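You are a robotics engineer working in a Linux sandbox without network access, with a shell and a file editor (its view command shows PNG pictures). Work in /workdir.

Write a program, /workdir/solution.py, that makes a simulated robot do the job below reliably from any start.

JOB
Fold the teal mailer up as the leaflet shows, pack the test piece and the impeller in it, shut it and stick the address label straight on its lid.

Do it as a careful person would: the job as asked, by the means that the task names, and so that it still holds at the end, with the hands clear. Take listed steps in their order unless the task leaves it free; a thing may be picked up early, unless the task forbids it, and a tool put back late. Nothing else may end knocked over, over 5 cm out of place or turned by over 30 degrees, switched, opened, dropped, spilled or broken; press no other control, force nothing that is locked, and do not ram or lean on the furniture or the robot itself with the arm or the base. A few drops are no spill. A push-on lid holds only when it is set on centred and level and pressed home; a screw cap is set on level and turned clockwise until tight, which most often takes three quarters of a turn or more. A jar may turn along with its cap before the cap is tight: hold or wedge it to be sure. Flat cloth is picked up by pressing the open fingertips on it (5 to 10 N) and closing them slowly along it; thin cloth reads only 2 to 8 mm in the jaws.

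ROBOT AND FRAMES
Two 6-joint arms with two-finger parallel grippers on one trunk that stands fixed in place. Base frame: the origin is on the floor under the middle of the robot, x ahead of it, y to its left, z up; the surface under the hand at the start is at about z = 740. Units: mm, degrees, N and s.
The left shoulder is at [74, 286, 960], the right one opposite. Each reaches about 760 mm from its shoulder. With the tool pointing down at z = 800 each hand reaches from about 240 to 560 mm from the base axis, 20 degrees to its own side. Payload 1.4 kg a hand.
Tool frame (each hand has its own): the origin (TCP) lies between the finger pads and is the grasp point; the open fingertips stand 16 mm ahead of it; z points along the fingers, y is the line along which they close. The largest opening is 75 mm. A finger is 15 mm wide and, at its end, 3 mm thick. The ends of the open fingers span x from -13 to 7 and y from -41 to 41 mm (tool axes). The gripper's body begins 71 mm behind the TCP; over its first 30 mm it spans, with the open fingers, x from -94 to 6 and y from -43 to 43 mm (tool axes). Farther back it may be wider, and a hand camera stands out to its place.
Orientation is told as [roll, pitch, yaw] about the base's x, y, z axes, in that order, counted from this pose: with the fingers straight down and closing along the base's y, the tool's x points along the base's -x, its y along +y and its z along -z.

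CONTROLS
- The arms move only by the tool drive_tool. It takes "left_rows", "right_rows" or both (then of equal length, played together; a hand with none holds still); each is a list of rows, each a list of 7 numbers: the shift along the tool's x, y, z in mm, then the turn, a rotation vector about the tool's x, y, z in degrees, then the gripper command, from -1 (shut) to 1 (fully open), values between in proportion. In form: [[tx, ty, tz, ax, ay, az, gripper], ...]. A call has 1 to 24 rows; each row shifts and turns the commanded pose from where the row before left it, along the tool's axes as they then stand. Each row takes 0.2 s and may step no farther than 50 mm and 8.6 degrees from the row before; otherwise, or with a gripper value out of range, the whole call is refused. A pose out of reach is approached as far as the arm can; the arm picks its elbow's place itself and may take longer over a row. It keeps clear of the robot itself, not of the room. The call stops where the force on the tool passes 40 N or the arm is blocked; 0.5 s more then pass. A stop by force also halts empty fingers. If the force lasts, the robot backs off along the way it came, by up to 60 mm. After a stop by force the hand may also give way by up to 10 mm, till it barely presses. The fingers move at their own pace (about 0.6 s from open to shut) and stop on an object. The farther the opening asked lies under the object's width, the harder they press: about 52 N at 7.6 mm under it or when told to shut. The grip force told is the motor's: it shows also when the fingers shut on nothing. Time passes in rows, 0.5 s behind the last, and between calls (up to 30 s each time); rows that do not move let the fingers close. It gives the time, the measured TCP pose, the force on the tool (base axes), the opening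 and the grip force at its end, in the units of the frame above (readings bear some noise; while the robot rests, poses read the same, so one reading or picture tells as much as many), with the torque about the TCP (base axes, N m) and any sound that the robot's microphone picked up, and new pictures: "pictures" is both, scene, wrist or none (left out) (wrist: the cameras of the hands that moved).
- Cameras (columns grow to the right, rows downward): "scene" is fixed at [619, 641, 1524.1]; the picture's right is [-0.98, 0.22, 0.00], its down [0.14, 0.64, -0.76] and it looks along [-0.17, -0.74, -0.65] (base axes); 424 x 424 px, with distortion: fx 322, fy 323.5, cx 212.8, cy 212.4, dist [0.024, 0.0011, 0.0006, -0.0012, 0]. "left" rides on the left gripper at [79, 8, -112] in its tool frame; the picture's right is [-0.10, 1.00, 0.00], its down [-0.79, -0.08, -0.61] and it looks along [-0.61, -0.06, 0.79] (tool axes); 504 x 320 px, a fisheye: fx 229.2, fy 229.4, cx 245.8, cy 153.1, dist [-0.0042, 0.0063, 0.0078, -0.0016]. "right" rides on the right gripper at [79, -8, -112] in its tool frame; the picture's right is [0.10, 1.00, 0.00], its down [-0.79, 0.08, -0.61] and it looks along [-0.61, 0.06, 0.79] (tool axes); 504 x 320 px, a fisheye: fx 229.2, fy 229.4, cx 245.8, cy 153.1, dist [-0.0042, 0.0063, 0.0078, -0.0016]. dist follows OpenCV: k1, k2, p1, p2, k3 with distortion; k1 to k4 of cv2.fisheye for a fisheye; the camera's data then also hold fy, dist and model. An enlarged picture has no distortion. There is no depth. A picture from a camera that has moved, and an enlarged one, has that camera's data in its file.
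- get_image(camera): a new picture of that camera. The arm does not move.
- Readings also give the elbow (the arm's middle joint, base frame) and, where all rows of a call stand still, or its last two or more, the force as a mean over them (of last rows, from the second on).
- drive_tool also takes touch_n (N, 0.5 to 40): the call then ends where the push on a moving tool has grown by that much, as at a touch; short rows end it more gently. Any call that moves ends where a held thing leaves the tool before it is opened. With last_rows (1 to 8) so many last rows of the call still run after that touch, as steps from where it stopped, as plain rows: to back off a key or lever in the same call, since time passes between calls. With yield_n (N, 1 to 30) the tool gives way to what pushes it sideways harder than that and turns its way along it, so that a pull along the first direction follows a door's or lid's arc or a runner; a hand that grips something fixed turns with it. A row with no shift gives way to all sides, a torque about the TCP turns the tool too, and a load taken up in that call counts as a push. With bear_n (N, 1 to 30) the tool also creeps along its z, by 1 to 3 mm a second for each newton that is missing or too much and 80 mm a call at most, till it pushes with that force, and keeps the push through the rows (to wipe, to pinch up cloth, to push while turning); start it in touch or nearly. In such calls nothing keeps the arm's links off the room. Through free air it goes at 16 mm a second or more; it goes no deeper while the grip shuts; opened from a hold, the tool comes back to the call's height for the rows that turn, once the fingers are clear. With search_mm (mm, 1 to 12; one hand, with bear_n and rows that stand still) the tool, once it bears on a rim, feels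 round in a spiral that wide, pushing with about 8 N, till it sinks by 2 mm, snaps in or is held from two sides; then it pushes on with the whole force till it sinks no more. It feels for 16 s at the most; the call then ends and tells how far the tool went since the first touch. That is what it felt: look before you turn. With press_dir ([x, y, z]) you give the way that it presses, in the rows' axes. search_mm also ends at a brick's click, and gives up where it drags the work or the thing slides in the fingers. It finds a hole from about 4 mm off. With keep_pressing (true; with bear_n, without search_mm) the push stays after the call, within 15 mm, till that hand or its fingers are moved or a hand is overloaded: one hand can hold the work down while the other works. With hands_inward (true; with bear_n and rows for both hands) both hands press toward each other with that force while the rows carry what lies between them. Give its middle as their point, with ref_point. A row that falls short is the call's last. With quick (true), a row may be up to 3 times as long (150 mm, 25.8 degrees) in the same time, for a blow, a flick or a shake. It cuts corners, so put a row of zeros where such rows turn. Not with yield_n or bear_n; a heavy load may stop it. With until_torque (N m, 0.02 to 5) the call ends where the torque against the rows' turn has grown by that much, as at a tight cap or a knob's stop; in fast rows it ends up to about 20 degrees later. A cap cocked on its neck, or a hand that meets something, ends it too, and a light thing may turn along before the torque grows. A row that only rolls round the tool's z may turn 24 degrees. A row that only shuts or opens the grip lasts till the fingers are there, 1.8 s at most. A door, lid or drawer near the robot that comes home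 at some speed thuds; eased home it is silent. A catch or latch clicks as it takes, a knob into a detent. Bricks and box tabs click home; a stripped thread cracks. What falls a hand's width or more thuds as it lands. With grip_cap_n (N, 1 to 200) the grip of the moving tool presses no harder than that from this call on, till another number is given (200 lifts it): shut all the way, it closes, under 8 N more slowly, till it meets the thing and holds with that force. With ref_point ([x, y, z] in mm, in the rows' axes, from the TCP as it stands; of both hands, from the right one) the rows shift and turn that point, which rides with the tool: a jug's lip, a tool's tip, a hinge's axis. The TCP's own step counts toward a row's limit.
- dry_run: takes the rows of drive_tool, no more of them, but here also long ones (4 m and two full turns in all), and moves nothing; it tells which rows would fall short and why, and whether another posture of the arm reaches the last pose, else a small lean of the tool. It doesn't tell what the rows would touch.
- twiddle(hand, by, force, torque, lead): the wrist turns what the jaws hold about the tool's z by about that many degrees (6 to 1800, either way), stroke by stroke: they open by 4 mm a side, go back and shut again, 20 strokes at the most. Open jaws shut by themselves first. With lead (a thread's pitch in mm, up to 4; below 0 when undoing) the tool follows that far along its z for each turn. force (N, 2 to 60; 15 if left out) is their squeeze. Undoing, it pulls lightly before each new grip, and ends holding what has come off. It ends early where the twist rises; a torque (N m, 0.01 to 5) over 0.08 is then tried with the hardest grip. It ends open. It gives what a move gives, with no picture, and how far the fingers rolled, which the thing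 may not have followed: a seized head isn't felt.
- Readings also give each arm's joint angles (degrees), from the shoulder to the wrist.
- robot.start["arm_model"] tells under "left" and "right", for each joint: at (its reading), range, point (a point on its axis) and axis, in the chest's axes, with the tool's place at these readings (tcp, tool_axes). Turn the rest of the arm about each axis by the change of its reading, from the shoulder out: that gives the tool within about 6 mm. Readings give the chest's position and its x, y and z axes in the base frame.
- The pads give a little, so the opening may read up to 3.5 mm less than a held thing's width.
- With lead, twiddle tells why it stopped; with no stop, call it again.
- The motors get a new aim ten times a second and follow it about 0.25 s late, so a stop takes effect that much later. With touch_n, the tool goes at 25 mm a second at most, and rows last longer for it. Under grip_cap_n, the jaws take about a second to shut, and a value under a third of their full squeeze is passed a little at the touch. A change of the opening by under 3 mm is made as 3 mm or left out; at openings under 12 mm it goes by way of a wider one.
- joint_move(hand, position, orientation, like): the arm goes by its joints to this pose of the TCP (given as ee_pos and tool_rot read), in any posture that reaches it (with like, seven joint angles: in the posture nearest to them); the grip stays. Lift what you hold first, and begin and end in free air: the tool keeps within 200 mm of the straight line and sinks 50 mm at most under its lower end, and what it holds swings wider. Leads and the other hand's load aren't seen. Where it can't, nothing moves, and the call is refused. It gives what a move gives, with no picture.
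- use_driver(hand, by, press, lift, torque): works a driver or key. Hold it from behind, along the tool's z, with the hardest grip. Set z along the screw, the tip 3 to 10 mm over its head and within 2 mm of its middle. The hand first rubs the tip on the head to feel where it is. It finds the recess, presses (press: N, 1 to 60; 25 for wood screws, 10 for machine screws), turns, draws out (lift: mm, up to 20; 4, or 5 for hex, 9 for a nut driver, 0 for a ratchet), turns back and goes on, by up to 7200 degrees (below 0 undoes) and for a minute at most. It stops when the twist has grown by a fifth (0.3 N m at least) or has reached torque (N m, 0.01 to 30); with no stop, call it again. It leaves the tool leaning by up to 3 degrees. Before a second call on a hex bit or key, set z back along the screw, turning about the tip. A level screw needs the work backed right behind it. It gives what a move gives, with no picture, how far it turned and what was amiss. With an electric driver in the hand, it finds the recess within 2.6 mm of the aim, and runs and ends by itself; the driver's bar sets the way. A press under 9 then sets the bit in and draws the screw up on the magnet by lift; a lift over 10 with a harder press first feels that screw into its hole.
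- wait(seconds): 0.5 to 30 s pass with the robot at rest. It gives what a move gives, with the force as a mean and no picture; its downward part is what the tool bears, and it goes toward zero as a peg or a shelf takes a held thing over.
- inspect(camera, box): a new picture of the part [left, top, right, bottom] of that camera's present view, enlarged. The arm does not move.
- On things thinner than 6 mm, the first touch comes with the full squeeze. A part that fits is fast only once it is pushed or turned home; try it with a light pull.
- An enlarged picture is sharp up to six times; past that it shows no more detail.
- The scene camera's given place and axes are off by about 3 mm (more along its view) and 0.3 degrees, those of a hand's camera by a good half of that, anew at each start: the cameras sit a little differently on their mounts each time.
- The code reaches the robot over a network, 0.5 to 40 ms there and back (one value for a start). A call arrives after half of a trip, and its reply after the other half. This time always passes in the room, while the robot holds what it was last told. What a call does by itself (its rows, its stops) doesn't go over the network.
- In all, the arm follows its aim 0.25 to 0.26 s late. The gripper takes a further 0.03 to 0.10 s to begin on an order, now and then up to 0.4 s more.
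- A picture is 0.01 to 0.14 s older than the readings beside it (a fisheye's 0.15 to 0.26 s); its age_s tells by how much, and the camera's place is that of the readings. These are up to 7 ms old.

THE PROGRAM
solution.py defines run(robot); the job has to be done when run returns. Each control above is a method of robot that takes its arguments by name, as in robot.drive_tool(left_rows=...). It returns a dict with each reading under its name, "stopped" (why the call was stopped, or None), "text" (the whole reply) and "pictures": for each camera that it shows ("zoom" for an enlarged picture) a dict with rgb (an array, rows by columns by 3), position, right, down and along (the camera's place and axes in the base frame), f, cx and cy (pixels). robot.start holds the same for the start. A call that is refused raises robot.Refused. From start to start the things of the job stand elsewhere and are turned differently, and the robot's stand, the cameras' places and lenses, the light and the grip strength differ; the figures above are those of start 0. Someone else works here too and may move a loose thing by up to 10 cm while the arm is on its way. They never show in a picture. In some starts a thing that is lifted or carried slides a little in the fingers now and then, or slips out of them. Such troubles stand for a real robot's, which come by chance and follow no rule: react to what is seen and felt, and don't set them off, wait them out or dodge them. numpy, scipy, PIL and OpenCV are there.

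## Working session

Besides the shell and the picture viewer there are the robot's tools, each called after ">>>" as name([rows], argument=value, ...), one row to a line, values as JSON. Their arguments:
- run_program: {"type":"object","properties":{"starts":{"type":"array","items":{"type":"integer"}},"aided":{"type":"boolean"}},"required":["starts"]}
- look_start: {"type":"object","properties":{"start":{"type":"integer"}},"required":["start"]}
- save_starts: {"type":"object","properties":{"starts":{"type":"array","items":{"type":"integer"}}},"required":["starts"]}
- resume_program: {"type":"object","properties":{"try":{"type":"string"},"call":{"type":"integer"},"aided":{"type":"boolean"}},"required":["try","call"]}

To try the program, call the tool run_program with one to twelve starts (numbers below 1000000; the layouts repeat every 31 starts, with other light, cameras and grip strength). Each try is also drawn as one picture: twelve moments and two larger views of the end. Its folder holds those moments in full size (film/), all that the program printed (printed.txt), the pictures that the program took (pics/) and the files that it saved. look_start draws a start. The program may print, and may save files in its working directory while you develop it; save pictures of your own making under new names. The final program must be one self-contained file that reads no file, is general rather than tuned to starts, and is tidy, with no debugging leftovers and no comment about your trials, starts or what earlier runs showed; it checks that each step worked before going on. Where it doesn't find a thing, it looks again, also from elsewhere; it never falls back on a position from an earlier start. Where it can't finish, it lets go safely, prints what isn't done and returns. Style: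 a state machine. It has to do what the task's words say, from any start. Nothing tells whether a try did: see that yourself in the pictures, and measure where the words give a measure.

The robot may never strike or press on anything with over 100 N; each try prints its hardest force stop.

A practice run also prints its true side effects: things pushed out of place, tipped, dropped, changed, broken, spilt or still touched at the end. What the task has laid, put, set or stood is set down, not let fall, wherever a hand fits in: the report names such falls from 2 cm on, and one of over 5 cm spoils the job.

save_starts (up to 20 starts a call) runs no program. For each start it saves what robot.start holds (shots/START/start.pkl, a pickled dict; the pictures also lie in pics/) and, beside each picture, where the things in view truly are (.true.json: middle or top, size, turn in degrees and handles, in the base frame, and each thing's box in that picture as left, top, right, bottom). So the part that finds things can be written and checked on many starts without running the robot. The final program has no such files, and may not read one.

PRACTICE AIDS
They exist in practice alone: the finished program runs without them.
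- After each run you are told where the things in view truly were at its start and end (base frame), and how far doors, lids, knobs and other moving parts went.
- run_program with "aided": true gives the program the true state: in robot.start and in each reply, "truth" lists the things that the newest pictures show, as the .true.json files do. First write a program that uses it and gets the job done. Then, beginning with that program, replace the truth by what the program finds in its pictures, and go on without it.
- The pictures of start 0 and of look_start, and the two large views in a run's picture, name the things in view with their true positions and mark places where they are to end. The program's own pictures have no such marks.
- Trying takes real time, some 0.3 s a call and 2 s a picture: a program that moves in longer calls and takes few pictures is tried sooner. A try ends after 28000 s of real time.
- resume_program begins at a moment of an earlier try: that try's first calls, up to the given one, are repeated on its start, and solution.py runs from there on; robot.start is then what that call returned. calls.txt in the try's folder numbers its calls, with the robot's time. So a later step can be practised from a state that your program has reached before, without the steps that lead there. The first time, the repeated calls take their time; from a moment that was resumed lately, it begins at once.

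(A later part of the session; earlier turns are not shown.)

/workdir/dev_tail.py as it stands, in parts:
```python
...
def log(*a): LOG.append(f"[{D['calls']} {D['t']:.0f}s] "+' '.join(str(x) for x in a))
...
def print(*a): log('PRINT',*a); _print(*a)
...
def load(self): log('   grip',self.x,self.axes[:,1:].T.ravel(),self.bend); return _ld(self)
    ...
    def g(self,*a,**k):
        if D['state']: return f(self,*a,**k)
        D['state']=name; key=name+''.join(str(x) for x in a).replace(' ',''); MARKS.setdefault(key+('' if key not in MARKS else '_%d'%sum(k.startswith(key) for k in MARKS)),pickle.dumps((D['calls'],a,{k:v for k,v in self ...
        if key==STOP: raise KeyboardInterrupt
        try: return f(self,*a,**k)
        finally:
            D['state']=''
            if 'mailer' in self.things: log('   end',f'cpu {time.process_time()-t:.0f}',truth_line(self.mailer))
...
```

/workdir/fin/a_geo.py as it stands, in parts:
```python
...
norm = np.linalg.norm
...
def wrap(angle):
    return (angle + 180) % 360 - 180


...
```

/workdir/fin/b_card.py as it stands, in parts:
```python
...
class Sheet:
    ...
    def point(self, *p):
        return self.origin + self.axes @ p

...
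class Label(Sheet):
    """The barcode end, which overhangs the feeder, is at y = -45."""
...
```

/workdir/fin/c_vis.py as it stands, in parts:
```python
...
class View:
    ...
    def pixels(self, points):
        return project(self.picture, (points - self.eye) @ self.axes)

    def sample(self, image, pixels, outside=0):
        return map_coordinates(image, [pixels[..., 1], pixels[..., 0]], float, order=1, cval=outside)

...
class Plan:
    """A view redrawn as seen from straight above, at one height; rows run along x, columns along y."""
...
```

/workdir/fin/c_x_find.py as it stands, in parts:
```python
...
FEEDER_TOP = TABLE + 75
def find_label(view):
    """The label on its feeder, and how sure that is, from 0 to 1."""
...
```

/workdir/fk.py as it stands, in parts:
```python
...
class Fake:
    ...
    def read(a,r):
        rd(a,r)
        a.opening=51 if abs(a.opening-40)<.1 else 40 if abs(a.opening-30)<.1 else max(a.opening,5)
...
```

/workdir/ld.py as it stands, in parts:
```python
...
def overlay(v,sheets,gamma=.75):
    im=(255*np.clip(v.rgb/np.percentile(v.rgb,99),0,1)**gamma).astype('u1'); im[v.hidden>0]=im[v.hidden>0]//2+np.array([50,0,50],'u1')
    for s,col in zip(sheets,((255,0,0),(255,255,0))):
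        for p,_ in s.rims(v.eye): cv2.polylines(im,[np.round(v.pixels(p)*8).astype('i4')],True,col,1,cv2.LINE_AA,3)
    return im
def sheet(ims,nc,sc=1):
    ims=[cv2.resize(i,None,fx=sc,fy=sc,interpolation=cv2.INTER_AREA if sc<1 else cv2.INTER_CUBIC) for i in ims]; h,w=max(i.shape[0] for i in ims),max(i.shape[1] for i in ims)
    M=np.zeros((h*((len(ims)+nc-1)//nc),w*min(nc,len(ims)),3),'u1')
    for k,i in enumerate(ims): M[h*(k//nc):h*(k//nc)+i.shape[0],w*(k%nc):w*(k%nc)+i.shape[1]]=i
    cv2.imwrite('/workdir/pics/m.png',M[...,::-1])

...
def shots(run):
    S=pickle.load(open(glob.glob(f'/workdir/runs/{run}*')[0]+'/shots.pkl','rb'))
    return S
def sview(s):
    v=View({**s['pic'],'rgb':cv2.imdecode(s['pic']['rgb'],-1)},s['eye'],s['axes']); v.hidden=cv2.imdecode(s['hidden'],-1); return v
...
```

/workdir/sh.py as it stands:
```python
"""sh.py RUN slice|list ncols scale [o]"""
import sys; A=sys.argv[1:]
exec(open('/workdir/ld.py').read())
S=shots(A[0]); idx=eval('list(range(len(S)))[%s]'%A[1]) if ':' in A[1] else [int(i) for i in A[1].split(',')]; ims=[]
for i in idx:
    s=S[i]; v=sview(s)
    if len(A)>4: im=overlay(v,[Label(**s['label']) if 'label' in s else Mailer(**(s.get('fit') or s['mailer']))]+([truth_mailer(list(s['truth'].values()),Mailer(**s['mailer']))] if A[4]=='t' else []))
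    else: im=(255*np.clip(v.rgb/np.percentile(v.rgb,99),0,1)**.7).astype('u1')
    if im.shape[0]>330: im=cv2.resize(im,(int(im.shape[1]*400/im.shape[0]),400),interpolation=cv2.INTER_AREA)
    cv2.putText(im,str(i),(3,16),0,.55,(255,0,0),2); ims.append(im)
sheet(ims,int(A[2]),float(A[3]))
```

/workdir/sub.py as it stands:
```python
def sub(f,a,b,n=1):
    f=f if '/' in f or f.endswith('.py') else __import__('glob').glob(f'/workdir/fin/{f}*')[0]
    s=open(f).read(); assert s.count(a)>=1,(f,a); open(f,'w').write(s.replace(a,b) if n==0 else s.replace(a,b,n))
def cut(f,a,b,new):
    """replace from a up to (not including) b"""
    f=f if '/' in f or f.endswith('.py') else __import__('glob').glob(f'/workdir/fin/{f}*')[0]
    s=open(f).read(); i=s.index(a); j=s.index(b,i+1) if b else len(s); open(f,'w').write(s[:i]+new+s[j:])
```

View /workdir/pics/m.png

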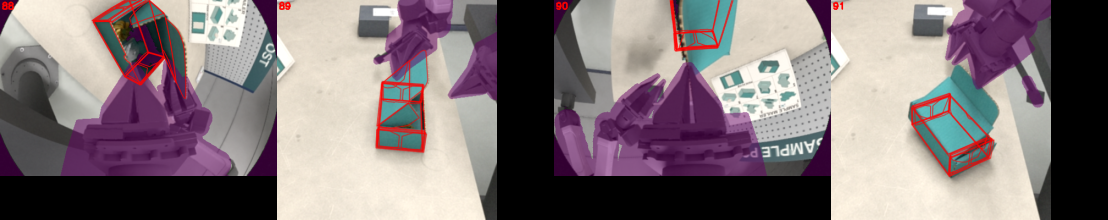

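```bash
cd /workdir; sed -n 44,62p fin/l_label.py; sed -n 104,150p fin/l_label.py; grep -A12 "== smooth$" runs/105_start121/log.txt | sed -E 's/^\[([0-9]+) [0-9]+s\] +/\1 /; s/ (fE|bE|outer|top|inner|wing)[+-]=[-0-9/]+//g' | cut -c1-200 | head -8; grep -v "^$" runs/105_start117/log.txt | cut -c1-150 | tail -12; grep -n "def find_label" -A32 fin/c_x_find.py
```

```text
        """Take the mailer between the fingertips of both hands and slide it round."""
        goal = Mailer(x=460, y=self.packing_place()['y'], yaw=-50)

        def at(side, share, out=0, up=0, squeeze=0):
            m = self.mailer.but(**{key: (1 - share) * self.mailer[key] + share * goal[key] for key in PLACE})
            return Way(m.point(side * (97 + out), 0, 42 + up), m.aimed(side, 55 - 0.8 * side * (90 + m['yaw']), 50, 180),
                       0, m.axes @ EX * -side * squeeze)

        for _ in range(4):
            if norm(self.mailer.origin - goal.origin) < 30 and abs(self.mailer['yaw'] - goal['yaw']) < 14:
                return
            for side in (-1, 1):
                self.travel(HAND[side], at(side, 0, 30, 70))
            self.go({hand: [at(side, 0, 15), at(side, 0), *(at(side, share, squeeze=6) for share in np.linspace(0, 1, 5)),
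                            at(side, 1), at(side, 1, 15), at(side, 1, 30, 70)] for side, hand in HAND.items()}, step=14)
            self.suppose(**{key: goal[key] for key in PLACE})
            self.survey(-1)
        raise Snag('the mailer cannot be turned')

            shift = (place.point(0, 45, 0) - label.point(0, 45, 0)) * [1, 1, 0]
            x, y, _ = aim.point(0, 45, 0) + shift - rot(EZ, aim['yaw'] + turn) @ EY * 45
            aim = aim.but(x=x, y=y, yaw=aim['yaw'] + turn)
            if abs(turn) < 1.5 and norm(shift) < 3:
                break
        self.aim = aim

    def dab(self, x, y, pitch=70):
        """Way points that press on the label at that point of it."""
        way = Way(self.label_place().point(x, y, -2), self.mailer.aimed(-1, 95, pitch, 180), 0)
        down = [way.free(up * EZ) for up in (18, 17, 8, 3)]
        down += [way.but(force=push * unit(way.R[:, 2] - 2 * EZ)) for push in (0, 2, 4, 6, 8)]
        return down + down[::-2]

    def stick(self):
        """Lay the label down, far end first, and let go of it while the left hand presses on that end."""
        press, at = self.dab(0, 30, 48), functools.partial(self.grip.laying, self.aim)
        self.travel('left', press[0].free(40 * EZ))
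        self.arms['right'].load = np.zeros((0, 4))
        self.go({'right': [at(-13, 50), at(-14, 44), at(-20, 32), at(-26, 20), at(-28.5, 10), at(-29, 6)]}, step=4)
        self.go({'left': press[:10]}, step=15)
        self.go({'right': [*at(-29, 12).jaws(12, 2), at(-39, 12), at(-54, 14)]}, step=4)
        self.go({'right': [at(-75, 40)]})
        self.go({'left': [*press[10:], press[-1].free(25 * EZ)]})

    def smooth(self):
        """Press the label on all over, and see that it lies straight."""
        self.aside('right')
        dabs = [self.dab(x, y) for y in (38, 19, 0, -19, -38) for x in (17, -17)]
        self.travel('left', dabs[0][0].free(25 * EZ))
        for dab in dabs:
            with contextlib.suppress(Snag):
                self.go({'left': dab})
        self.go({'left': [dabs[-1][-1].free(25 * EZ)]})
        self.face('left', self.label_place().origin, self.mailer['yaw'], 80, 260)
        self.measure(PLACE, 'left', 'scene')
        place = self.label_place()
        label, _, seen = fit(place.but(z=place['z'] - 1), self.views, dict(x=8, y=8, yaw=5))
        if seen < 0.5 or abs(wrap(label['yaw'] - place['yaw'])) > 5 or norm(label.origin - place.origin) > 15:
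            raise Snag('the label does not lie straight on the lid')

    def finish(self):
        for hand in SIDE:
            with contextlib.suppress(Snag):
                self.aside(hand)


473 == smooth
475 end cpu 0 box 469,62,-57 tilt 0 err 3.6,1.8,0.0 f=88/89 b=89/91 lid=90/91 flap=90/88
475 PRINT Trying to press the label on straight: the left hand cannot reach [529.  50. 847.]
476 let_go:1367 l tip [ 16.8  27.9 119.8] err [ 0.2 -1.7  0.7] push [ 0.1  0.2 -0.1] gap 22.0
477 let_go:1367 r tip [ 374.1 -567.6  220.5] err [0.4 0.3 2.4] push [ 0.4 -0.1 -1.9] gap 22.0
478 let_go:1371 l tip [-30.7  33.3 168.8] err [-0.5 -1.4 -2. ] push [-0.3  0.1  0.7] gap 22.0
479 let_go:1371 r tip [ 361.7 -566.5  289.1] err [0.3 0.1 2.1] push [ 0.3 -0.  -1.6] gap 22.0
479 == smooth
[149 260s]     let_go:1371 l tip [-485.1  307.9  317.1] err [-2.1 -1.  -2.4] push [ 0.3 -0.3  3.1] gap 22.1
[150 261s]     let_go:1371 r tip [-211.2  -54.9  255.7] err [-2.3 -1.  -1.1] push [0.6 0.3 0.7] gap 22.1
[150 261s] == find_things
[209 360s]    end cpu 27 box 429,-151,-44 tilt 0 err 1.4,-1.5,-0.1 
[209 360s] PRINT Trying to find the parts and the label: the label is not to be found
[210 362s]     let_go:1367 l tip [-486.6  309.5  314.8] err [-1.  -0.3 -2.9] push [ 0.1 -0.   2.2] gap 43.9
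[211 364s]     let_go:1367 r tip [-215.7  -65.2  188.1] err [-1.4 -2.4  0.8] push [0.5 0.4 1.3] gap 22.1
[212 365s]     let_go:1371 l tip [-499.9  298.5  388.7] err [-2.6 -1.3  2.7] push [ 0.5  0.3 -1.1] gap 43.9
[213 366s]     let_go:1371 r tip [-212.8  -55.8  256.6] err [-2.6 -1.  -0.1] push [0.8 0.3 1.4] gap 22.1
[213 366s] == find_things
[217 377s]    end cpu 2 box 429,-151,-44 tilt 0 err 1.4,-1.5,-0.1 
[217 377s] PRINT h,a.angles_wanted,a.angles()-a.angles_wanted,a.slip,steps[h][-1][1],a.tip()-a.way.tip,traceback.extract_stack()[-2].name)) | File "so
66:def find_label(view):
67-    """The label on its feeder, and how sure that is, from 0 to 1."""
68-    plan = Plan(view, FEEDER_TOP, (100, 760), (-680, 0), 4.0)
69-    grey = np.log(plan.rgb.max(2) + 5).astype('f4')
70-    dark = np.clip((np.percentile(grey[plan.seen], 70) - grey - 0.2) / 0.2, 0, 1) * plan.seen
71-    light = (1 - dark) * plan.seen * (abs(plan.rgb[..., 0] / (plan.rgb[..., 2] + 1) - 1) < 0.14)
72-    x, y = np.meshgrid(*[np.arange(-108, 109, plan.step)] * 2, indexing='ij')
73-    best = -np.inf, None
74-    for yaw in range(0, 360, 8):
75-        c, s = cs(yaw)
76-        across, along, score = c * x + s * y, c * y - s * x, 1
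77-        for image, (left, right, near, far) in ((light, (-28, 28, -14, 43)), (dark, (-56, -34, -8, 48)),
78-                                                (dark, (34, 56, -8, 48)), (dark, (-56, 56, 50, 86))):
79-            patch = ((left < across) & (across < right) & (near < along) & (along < far)).astype('f4')
80-            score = score * cv2.filter2D(image.astype('f4'), -1, patch / patch.sum())
81-        if score.max() > best[0]:
82-            best = score.max(), Label(**dict(zip('xyz', plan.peak(score))), yaw=wrap(yaw))
83-    return fit(best[1], [view], dict(x=5, y=5, yaw=4), search=False)[0], best[0]
84-
85-
```

```bash
cd /workdir; python3 - <<'E'
import pickle,glob
S=pickle.load(open('runs/105_start117/shots.pkl','rb'))
print([(i,s['name'][0]) for i,s in enumerate(S) if s['state']=='find_things'])
E
python3 sh.py 105_start117 19:31 4 0.5 t
```

```text
[(29, 'r'), (30, 'r'), (31, 'r'), (32, 'r'), (33, 'r'), (34, 'r'), (35, 'r'), (36, 'r'), (37, 'r'), (38, 'r'), (39, 'r'), (40, 'r'), (41, 'r'), (42, 'r'), (43, 'r'), (44, 'r'), (45, 'r'), (46, 'r'), (47, 'r'), (48, 'r'), (49, 'r'), (50, 'r'), (51, 'r'), (52, 'r'), (53, 'r'), (54, 'r'), (55, 'r'), (56, 'r'), (57, 'r'), (58, 'r'), (59, 'r'), (60, 'r'), (61, 'r'), (62, 'r'), (63, 'r'), (64, 'r'), (65, 'r'), (66, 'r'), (67, 'r')]
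```

View /workdir/pics/m.png

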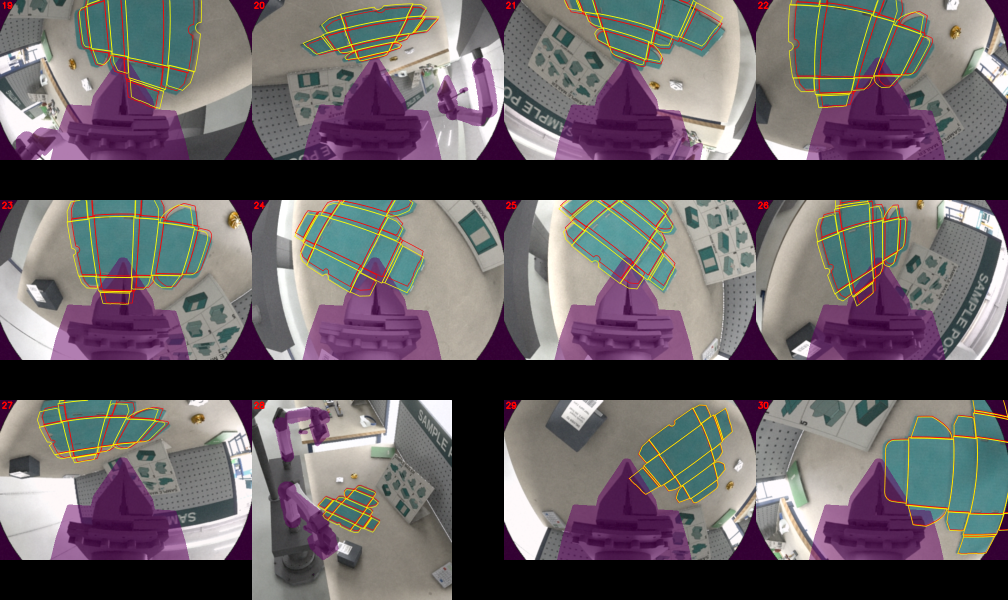

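```bash
cd /workdir; grep -n "def shots" -A12 ld.py | head -16; sed -n 1,28p fin/c_x_find.py; cat > t1.py <<'E'
exec(open('ld.py').read())
S=shots('105_start117')
ims=[]
for i in range(29,48):
    v=S[i]['view'] if isinstance(S[i],dict) else S[i]
    L,s=find_label(v); print(i,L.origin,round(L['yaw']),round(s,2),'eye',v.eye,'true px',v.pixels(np.array([[328,-479,815.]]))[0])
    if i in (29,32,35,38,41,44): ims.append(overlay(v,[L]))
sheet(ims,3,0.6)
E
python3 t1.py
```

```text
40:def shots(run):
41-    S=pickle.load(open(glob.glob(f'/workdir/runs/{run}*')[0]+'/shots.pkl','rb'))
42-    return S
43-def sview(s):
44-    v=View({**s['pic'],'rgb':cv2.imdecode(s['pic']['rgb'],-1)},s['eye'],s['axes']); v.hidden=cv2.imdecode(s['hidden'],-1); return v
45-def marks(run,key):
46-    import types; m=types.ModuleType('devsol'); m.__dict__.update(globals()); sys.modules['devsol']=m
47-    d=pickle.loads(pickle.load(open(glob.glob(f'/workdir/runs/{run}*')[0]+'/marks.pkl','rb'))[key])[2]; j=Job.__new__(Job); j.__dict__.update(d); return j
class Part(Block):
    """The test piece or the impeller."""

    def __init__(self, place, yaw=0):
        super().__init__((-26, -26, 0), (26, 26, 18), np.array([place[0], place[1], TABLE]), yaw)


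def ring(inner, outer, step):
    """A kernel that takes the mean between two radii."""
    line = np.arange(-int(outer / step), int(outer / step) + 1) * step
    radius = np.hypot(*np.meshgrid(line, line))
    inside = ((radius >= inner) & (radius <= outer)).astype('f4')
    return inside / inside.sum()


def table_tones(plan):
    """Where a plan has the table's hue, and how much warmer and brighter it is than the table nearby."""
    red, green, blue = np.moveaxis(plan.rgb + 5, -1, 0)
    warmth, bright = (red - blue) / (red + blue), np.log(red + green + blue)
    bare = (plan.seen & (warmth > 0.03) & (warmth < 0.16)).astype('f4')
    nearby = cv2.GaussianBlur(bare, (0, 0), 25) + 1e-6
    return bare, *(image - cv2.GaussianBlur(image * bare, (0, 0), 25) / nearby for image in (warmth, bright))


def is_bare(view, place, radius=52):
    plan = Plan(view, TABLE, *((middle - radius, middle + radius) for middle in place[:2]), 2.5)
    bare, _, brighter = table_tones(plan)
    return np.mean(bare * (abs(brighter) < 0.35)) > 0.93Traceback (most recent call last):
  File "/workdir/t1.py", line 5, in <module>
    v=S[i]['view'] if isinstance(S[i],dict) else S[i]
      ~~~~^^^^^^^^
KeyError: 'view'
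```

View /workdir/pics/m.png

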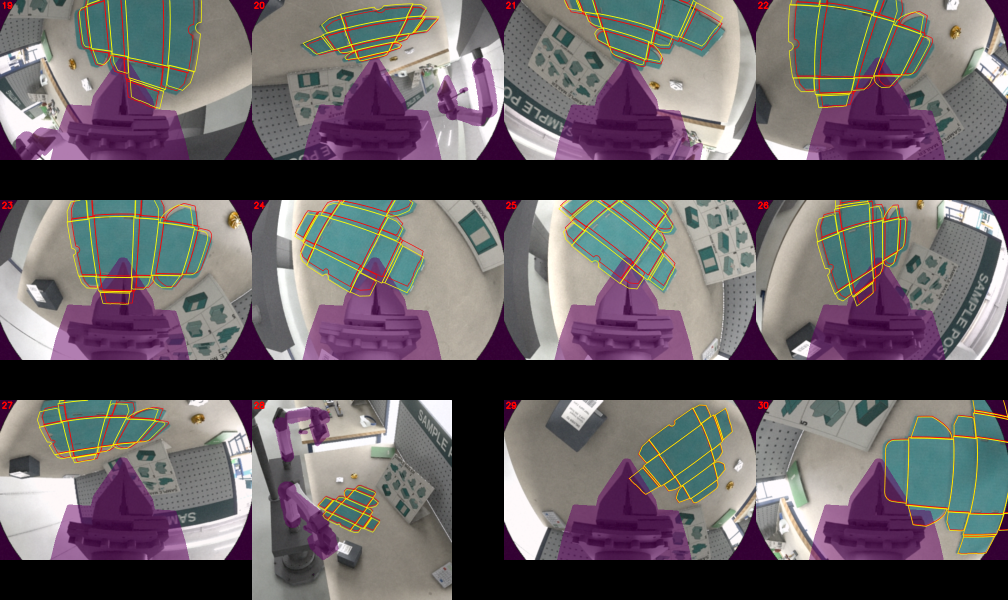

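```bash
cd /workdir; sed -i "s/v=S\[i\]\['view'\].*/v=sview(S[i])/" t1.py; sed -i 's/sheet(ims,3,0.6)/sheet(ims,3,0.5)/' t1.py; python3 t1.py
```

```text
29 [684.  -4. 815.] -88 0.54 eye [ 333.  -381.  1081.6] true px [155.7  16. ]
30 [756. -60. 815.] 0 0.14 eye [ 576.2  -29.8 1016.7] true px [636.5  63.9]
31 [ 329.2 -483.5  815. ] -126 0.43 eye [ 212.1 -379.5 1086.1] true px [159.8 108.8]
32 [ 330.9 -489.2  815. ] -119 0.4 eye [ 291.4 -495.8 1048.2] true px [241.8  69.7]
33 [692.  -4. 815.] -88 0.6 eye [ 294.7 -477.3 1048.7] true px [247.6  62. ]
34 [ 207.5 -280.   815. ] 41 0.77 eye [ 455.5 -406.2 1083.8] true px [348.  -54.4]
35 [ 326.3 -484.6  815. ] 35 0.52 eye [ 169.6 -292.9 1050.5] true px [ 63.8 103.7]
36 [692.  -4. 815.] -88 0.6 eye [ 290.4 -473.4 1049.8] true px [246.5  67.8]
37 [ 328.3 -488.8  815. ] -114 0.52 eye [ 339.5 -242.3 1081.5] true px [57.5 64.8]
38 [ 333.1 -501.6  815. ] -167 0.42 eye [ 292.5 -500.8 1048.8] true px [246.9  70.5]
39 [696.  -4. 815.] -88 0.58 eye [ 297.1 -489.8 1048.6] true px [259.3  56.5]
40 [ 332.7 -489.9  815. ] -113 0.43 eye [ 319.8 -500.3 1082.3] true px [273.4  31.7]
41 [ 332.2 -505.7  815. ] -168 0.43 eye [ 296.1 -503.2 1049. ] true px [250.   68.8]
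42 [692.  -4. 815.] -88 0.59 eye [ 296.6 -493.  1048.1] true px [262.3  56.9]
43 [ 329.7 -483.9  815. ] -126 0.59 eye [ 210.9 -240.5 1084.8] true px [ 76.7 108.8]
44 [ 331.6 -502.3  815. ] -169 0.42 eye [ 291.9 -498.2 1047.2] true px [243.8  69.9]
45 [692.  -4. 815.] -88 0.61 eye [ 294.5 -488.3 1048.1] true px [259.4  58.9]
46 [212. -64. 815.] 144 0.64 eye [ 454.2 -231.8 1073.4] true px [425.5 -73.5]
47 [186.4  -5.9 815. ] 96 0.25 eye [ 175.4  -78.8 1051.2] true px [-18.5  62.9]
```

View /workdir/pics/m.png

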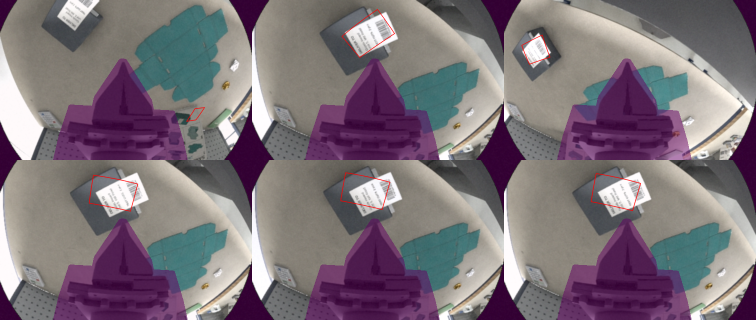

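```bash
cd /workdir; grep -n "class Plan" -A22 fin/c_vis.py | head -26; cat > t2.py <<'E'
exec(open('ld.py').read())
import re
data=[]
for d in sorted(glob.glob('runs/089_*')+glob.glob('runs/101_*')+glob.glob('runs/105_*')):
    if not os.path.exists(d+'/shots.pkl'): continue
    S=pickle.load(open(d+'/shots.pkl','rb')); T=[s['truth']['address label'] for s in S if 'address label' in s['truth']]
    if not T: continue
    t=T[0]; k=[s for s in S if s['name']=='right' and s['state'] in('find_things','peel')]
    k=k[:19] if '117' in d else k[:4]
    for s in k: data.append((d[5:],s,np.array(t['centre'],float),t['yaw']))
pickle.dump(data,open('labelset.pkl','wb')); print(len(data))
last=None
for name,s,c,yaw in data:
    v=sview(s)
    if norm(v.eye-c)>275 or name==last: continue
    last=name
    L=Label(x=c[0],y=c[1],z=815,yaw=yaw); grey=np.log(v.rgb.max(2)+5).astype('f4'); out=[]
    for (l,r,n,f) in ((-28,28,-14,43),(-56,-34,-8,48),(34,56,-8,48),(-56,56,50,86),(-56,56,125,160)):
        px=v.pixels(np.array([L.point(x,y,0) for x in np.linspace(l,r,9) for y in np.linspace(n,f,9)]))
        out.append(np.median(v.sample(grey,px)))
    plan=Plan(v,FEEDER_TOP,(100,760),(-680,0),4.0); g=np.log(plan.rgb.max(2)+5)
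    print(name,'label %.2f'%out[0],'rel',(np.array(out[1:])-out[0]).round(2).tolist(),'p70 %.2f'%(np.percentile(g[plan.seen],70)-out[0]))
E
python3 t2.py | awk 'NR==1 || NR%2==0 || /117/' | sed -E 's/([0-9]\.[0-9][0-9])[0-9]+/\1/g'
```

```text
146:class Plan:
147-    """A view redrawn as seen from straight above, at one height; rows run along x, columns along y."""
148-
149-    def __init__(self, view, height, xs, ys, step):
150-        self.step = step
151-        self.grid = np.stack(np.meshgrid(np.arange(*xs, step), np.arange(*ys, step), height, indexing='ij'), -1)[:, :, 0]
152-        self.pixels = view.pixels(self.grid).astype('f4')
153-        self.rgb = self.draw(view.rgb)
154-        self.seen = self.draw(1 - view.hidden) > 0
155-
156-    def draw(self, image):
157-        return cv2.remap(image, self.pixels, None, cv2.INTER_LINEAR)
158-
159-    def peak(self, score):
160-        return self.grid[np.unravel_index(np.argmax(score), score.shape)]
161-
162-
163-def find_blank(view):
164-    """The flat mailer, wherever it lies, and the share of its outline that was seen."""
165-    plan = Plan(view, TABLE, (150, 740), (-450, 450), 5.0)
166-    centre = plan.peak(cv2.GaussianBlur(np.maximum(plan.draw(view.evidence('teal')), 0), (0, 0), 18))
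167-    cost = overlap(Mailer(), [view])
168-
128
089_start52 label 5.52 rel [-0.82, -0.96, -1.07, -1.55] p70 -0.26
089_start58 label 5.33 rel [-0.82, -1.18, -0.91, -0.17] p70 -0.19
089_start66 label 5.43 rel [-0.97, -0.84, -1.0, -0.28] p70 -0.26
089_start73 label 5.49 rel [-0.98, -0.96, -1.17, -1.42] p70 -0.30
101_start105 label 5.46 rel [-0.91, -1.02, -1.01, -5.46] p70 -0.41
101_start135 label 5.55 rel [-0.87, -0.9, -1.1, -1.36] p70 -0.21
101_start96 label 5.47 rel [-0.95, -1.02, -1.13, -0.48] p70 -0.42
105_start109 label 5.35 rel [-0.94, -1.0, -1.11, -0.62] p70 -0.38
105_start113 label 5.50 rel [-0.93, -0.87, -0.99, -0.17] p70 -0.18
105_start117 label 5.40 rel [-1.31, -0.89, -1.35, -0.75] p70 -0.66
105_start119 label 5.39 rel [-1.05, -0.86, -0.83, -0.11] p70 -0.17
105_start123 label 5.13 rel [-1.09, -1.17, -1.17, -0.47] p70 -0.44
```

```bash
cd /workdir; cat > t3.py <<'E'
exec(open('ld.py').read())
data=pickle.load(open('labelset.pkl','rb')); good=[]; bad=[]; fp=[]
for name,s,c,yaw in data:
    v=sview(s); T=Label(x=c[0],y=c[1],z=815,yaw=yaw)
    px=v.pixels(np.array([T.point(x,y,0) for x in (-56,56) for y in (-14,86)])); vis=np.all((px>0)&(px<[504,320]))
    L,sc=find_label(v); e=norm(L.origin-T.origin); a=abs(wrap(L['yaw']-yaw))
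    if e<14 and a<5: good.append((round(float(sc),2),name[-3:],norm(v.eye-c)<275))
    elif vis: bad.append((name[-3:],round(float(sc),2),round(e),round(a),round(norm(v.eye-c))))
    else: fp.append(round(float(sc),2))
print(len(good),'close min',sorted(g[:2] for g in good if g[2])[:5],'far min',sorted(g[:2] for g in good if not g[2])[:5]); print('bad',bad); print('fp',sorted(fp))
E
python3 t3.py; python3 - <<'E'
exec(open('sub.py').read())
cut('c_x',"    plan = Plan(view, FEEDER_TOP,","    x, y = np.meshgrid(*[np.arange(-108","""    plan = Plan(view, FEEDER_TOP, (140, 760), (-680, 0), 4.0)
    grey = np.log(plan.rgb.max(2) + 5).astype('f4')
    shade = cv2.dilate(cv2.blur(grey * plan.seen, (3, 3)), np.ones((41, 41))) - grey
    tint = abs(np.log((plan.rgb[..., 0] + 5) / (plan.rgb[..., 2] + 5)))
    dark = np.clip((shade - 0.5) / 0.33, 0, 1) * plan.seen * (tint < 0.35)
    light = np.clip((0.65 - shade) / 0.2, 0, 1) * plan.seen * (tint < 0.14)
""")
E
python3 t3.py
```

```text
75 close min [(0.63, 't98'), (0.65, '113'), (0.65, 't98'), (0.66, '109'), (0.66, 't71')] far min [(0.35, '103'), (0.36, '119'), (0.43, '117'), (0.55, '123'), (0.58, '103')]
bad [('t38', 0.29, 404, 165, 386), ('t38', 0.68, 373, 61, 461), ('t38', 0.56, 438, 52, 465), ('t38', 0.74, 386, 80, 527), ('t58', 0.13, 335, 156, 346), ('t58', 0.44, 409, 92, 427), ('t73', 0.24, 14, 18, 317), ('t73', 0.51, 304, 125, 373), ('t73', 0.45, 5, 177, 403), ('101', 0.27, 18, 104, 291), ('101', 0.16, 376, 176, 346), ('101', 0.79, 209, 129, 292), ('101', 0.46, 23, 127, 337), ('105', 0.18, 5, 177, 338), ('105', 0.45, 489, 67, 415), ('106', 0.02, 392, 115, 337), ('106', 0.13, 403, 141, 408), ('106', 0.78, 296, 156, 299), ('106', 0.3, 368, 133, 407), ('107', 0.64, 16, 177, 332), ('135', 0.21, 20, 18, 315), ('135', 0.5, 305,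 125, 372), ('t93', 0.16, 292, 101, 330), ('t93', 0.46, 486, 130, 392), ('110', 0.25, 351, 158, 296), ('110', 0.08, 384, 166, 344), ('110', 0.77, 221, 138, 292), ('110', 0.2, 7, 142, 344), ('111', 0.61, 221, 137, 282), ('111', 0.56, 427, 137, 347), ('111', 0.99, 3, 177, 512), ('111', 0.44, 381, 119, 340), ('117', 0.4, 11, 10, 237), ('117', 0.6, 598, 41, 236), ('117', 0.52, 6, 164, 339), ('117', 0.6, 598, 41, 238), ('117', 0.52, 10, 15, 357), ('117', 0.42, 23, 38, 237), ('117', 0.58, 601, 41, 236), ('117', 0.43, 27, 39, 237), ('117', 0.59, 598, 41, 236), ('117', 0.42, 24, 40, 236), ('117', 0.61, 598, 41, 236)]
fp [0.03, 0.08, 0.14, 0.25, 0.43, 0.47, 0.54, 0.64, 0.66, 0.77]
89 close min [(0.51, 't65'), (0.63, 't98'), (0.64, '113'), (0.65, '112'), (0.65, 't98')] far min [(0.35, '103'), (0.36, '119'), (0.55, '123'), (0.58, '103'), (0.58, '118')]
bad [('t38', 0.28, 348, 117, 386), ('t38', 0.52, 373, 61, 461), ('t38', 0.53, 440, 53, 465), ('t38', 0.43, 390, 80, 527), ('t58', 0.05, 13, 156, 346), ('t58', 0.3, 362, 92, 427), ('t73', 0.22, 14, 18, 317), ('t73', 0.4, 249, 83, 373), ('101', 0.88, 3, 179, 291), ('101', 0.19, 34, 128, 346), ('101', 0.56, 9, 152, 337), ('105', 0.19, 5, 177, 338), ('105', 0.28, 401, 67, 415), ('106', 0.01, 329, 133, 337), ('106', 0.09, 333, 149, 408), ('106', 0.76, 296, 156, 299), ('106', 0.15, 347, 149, 407), ('107', 0.63, 16, 177, 332), ('135', 0.17, 18, 17, 315), ('135', 0.32, 257, 126, 372), ('t93', 0.0, 260, 180, 330), ('t93', 0.41, 517, 128, 392), ('110', 0.17, 28, 13, 296), ('110', 0.05, 386, 166, 344), ('110', 0.22, 7, 142, 344), ('111', 0.35, 185, 121, 347), ('111', 0.98, 3, 177, 512), ('111', 0.31, 329, 119, 340), ('112', 0.81, 7, 179, 309), ('112', 0.83, 7, 180, 277), ('117', 0.7, 4, 178, 238)]
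fp [0.0, 0.0, 0.01, 0.35, 0.44, 0.64, 0.67, 0.77]
```

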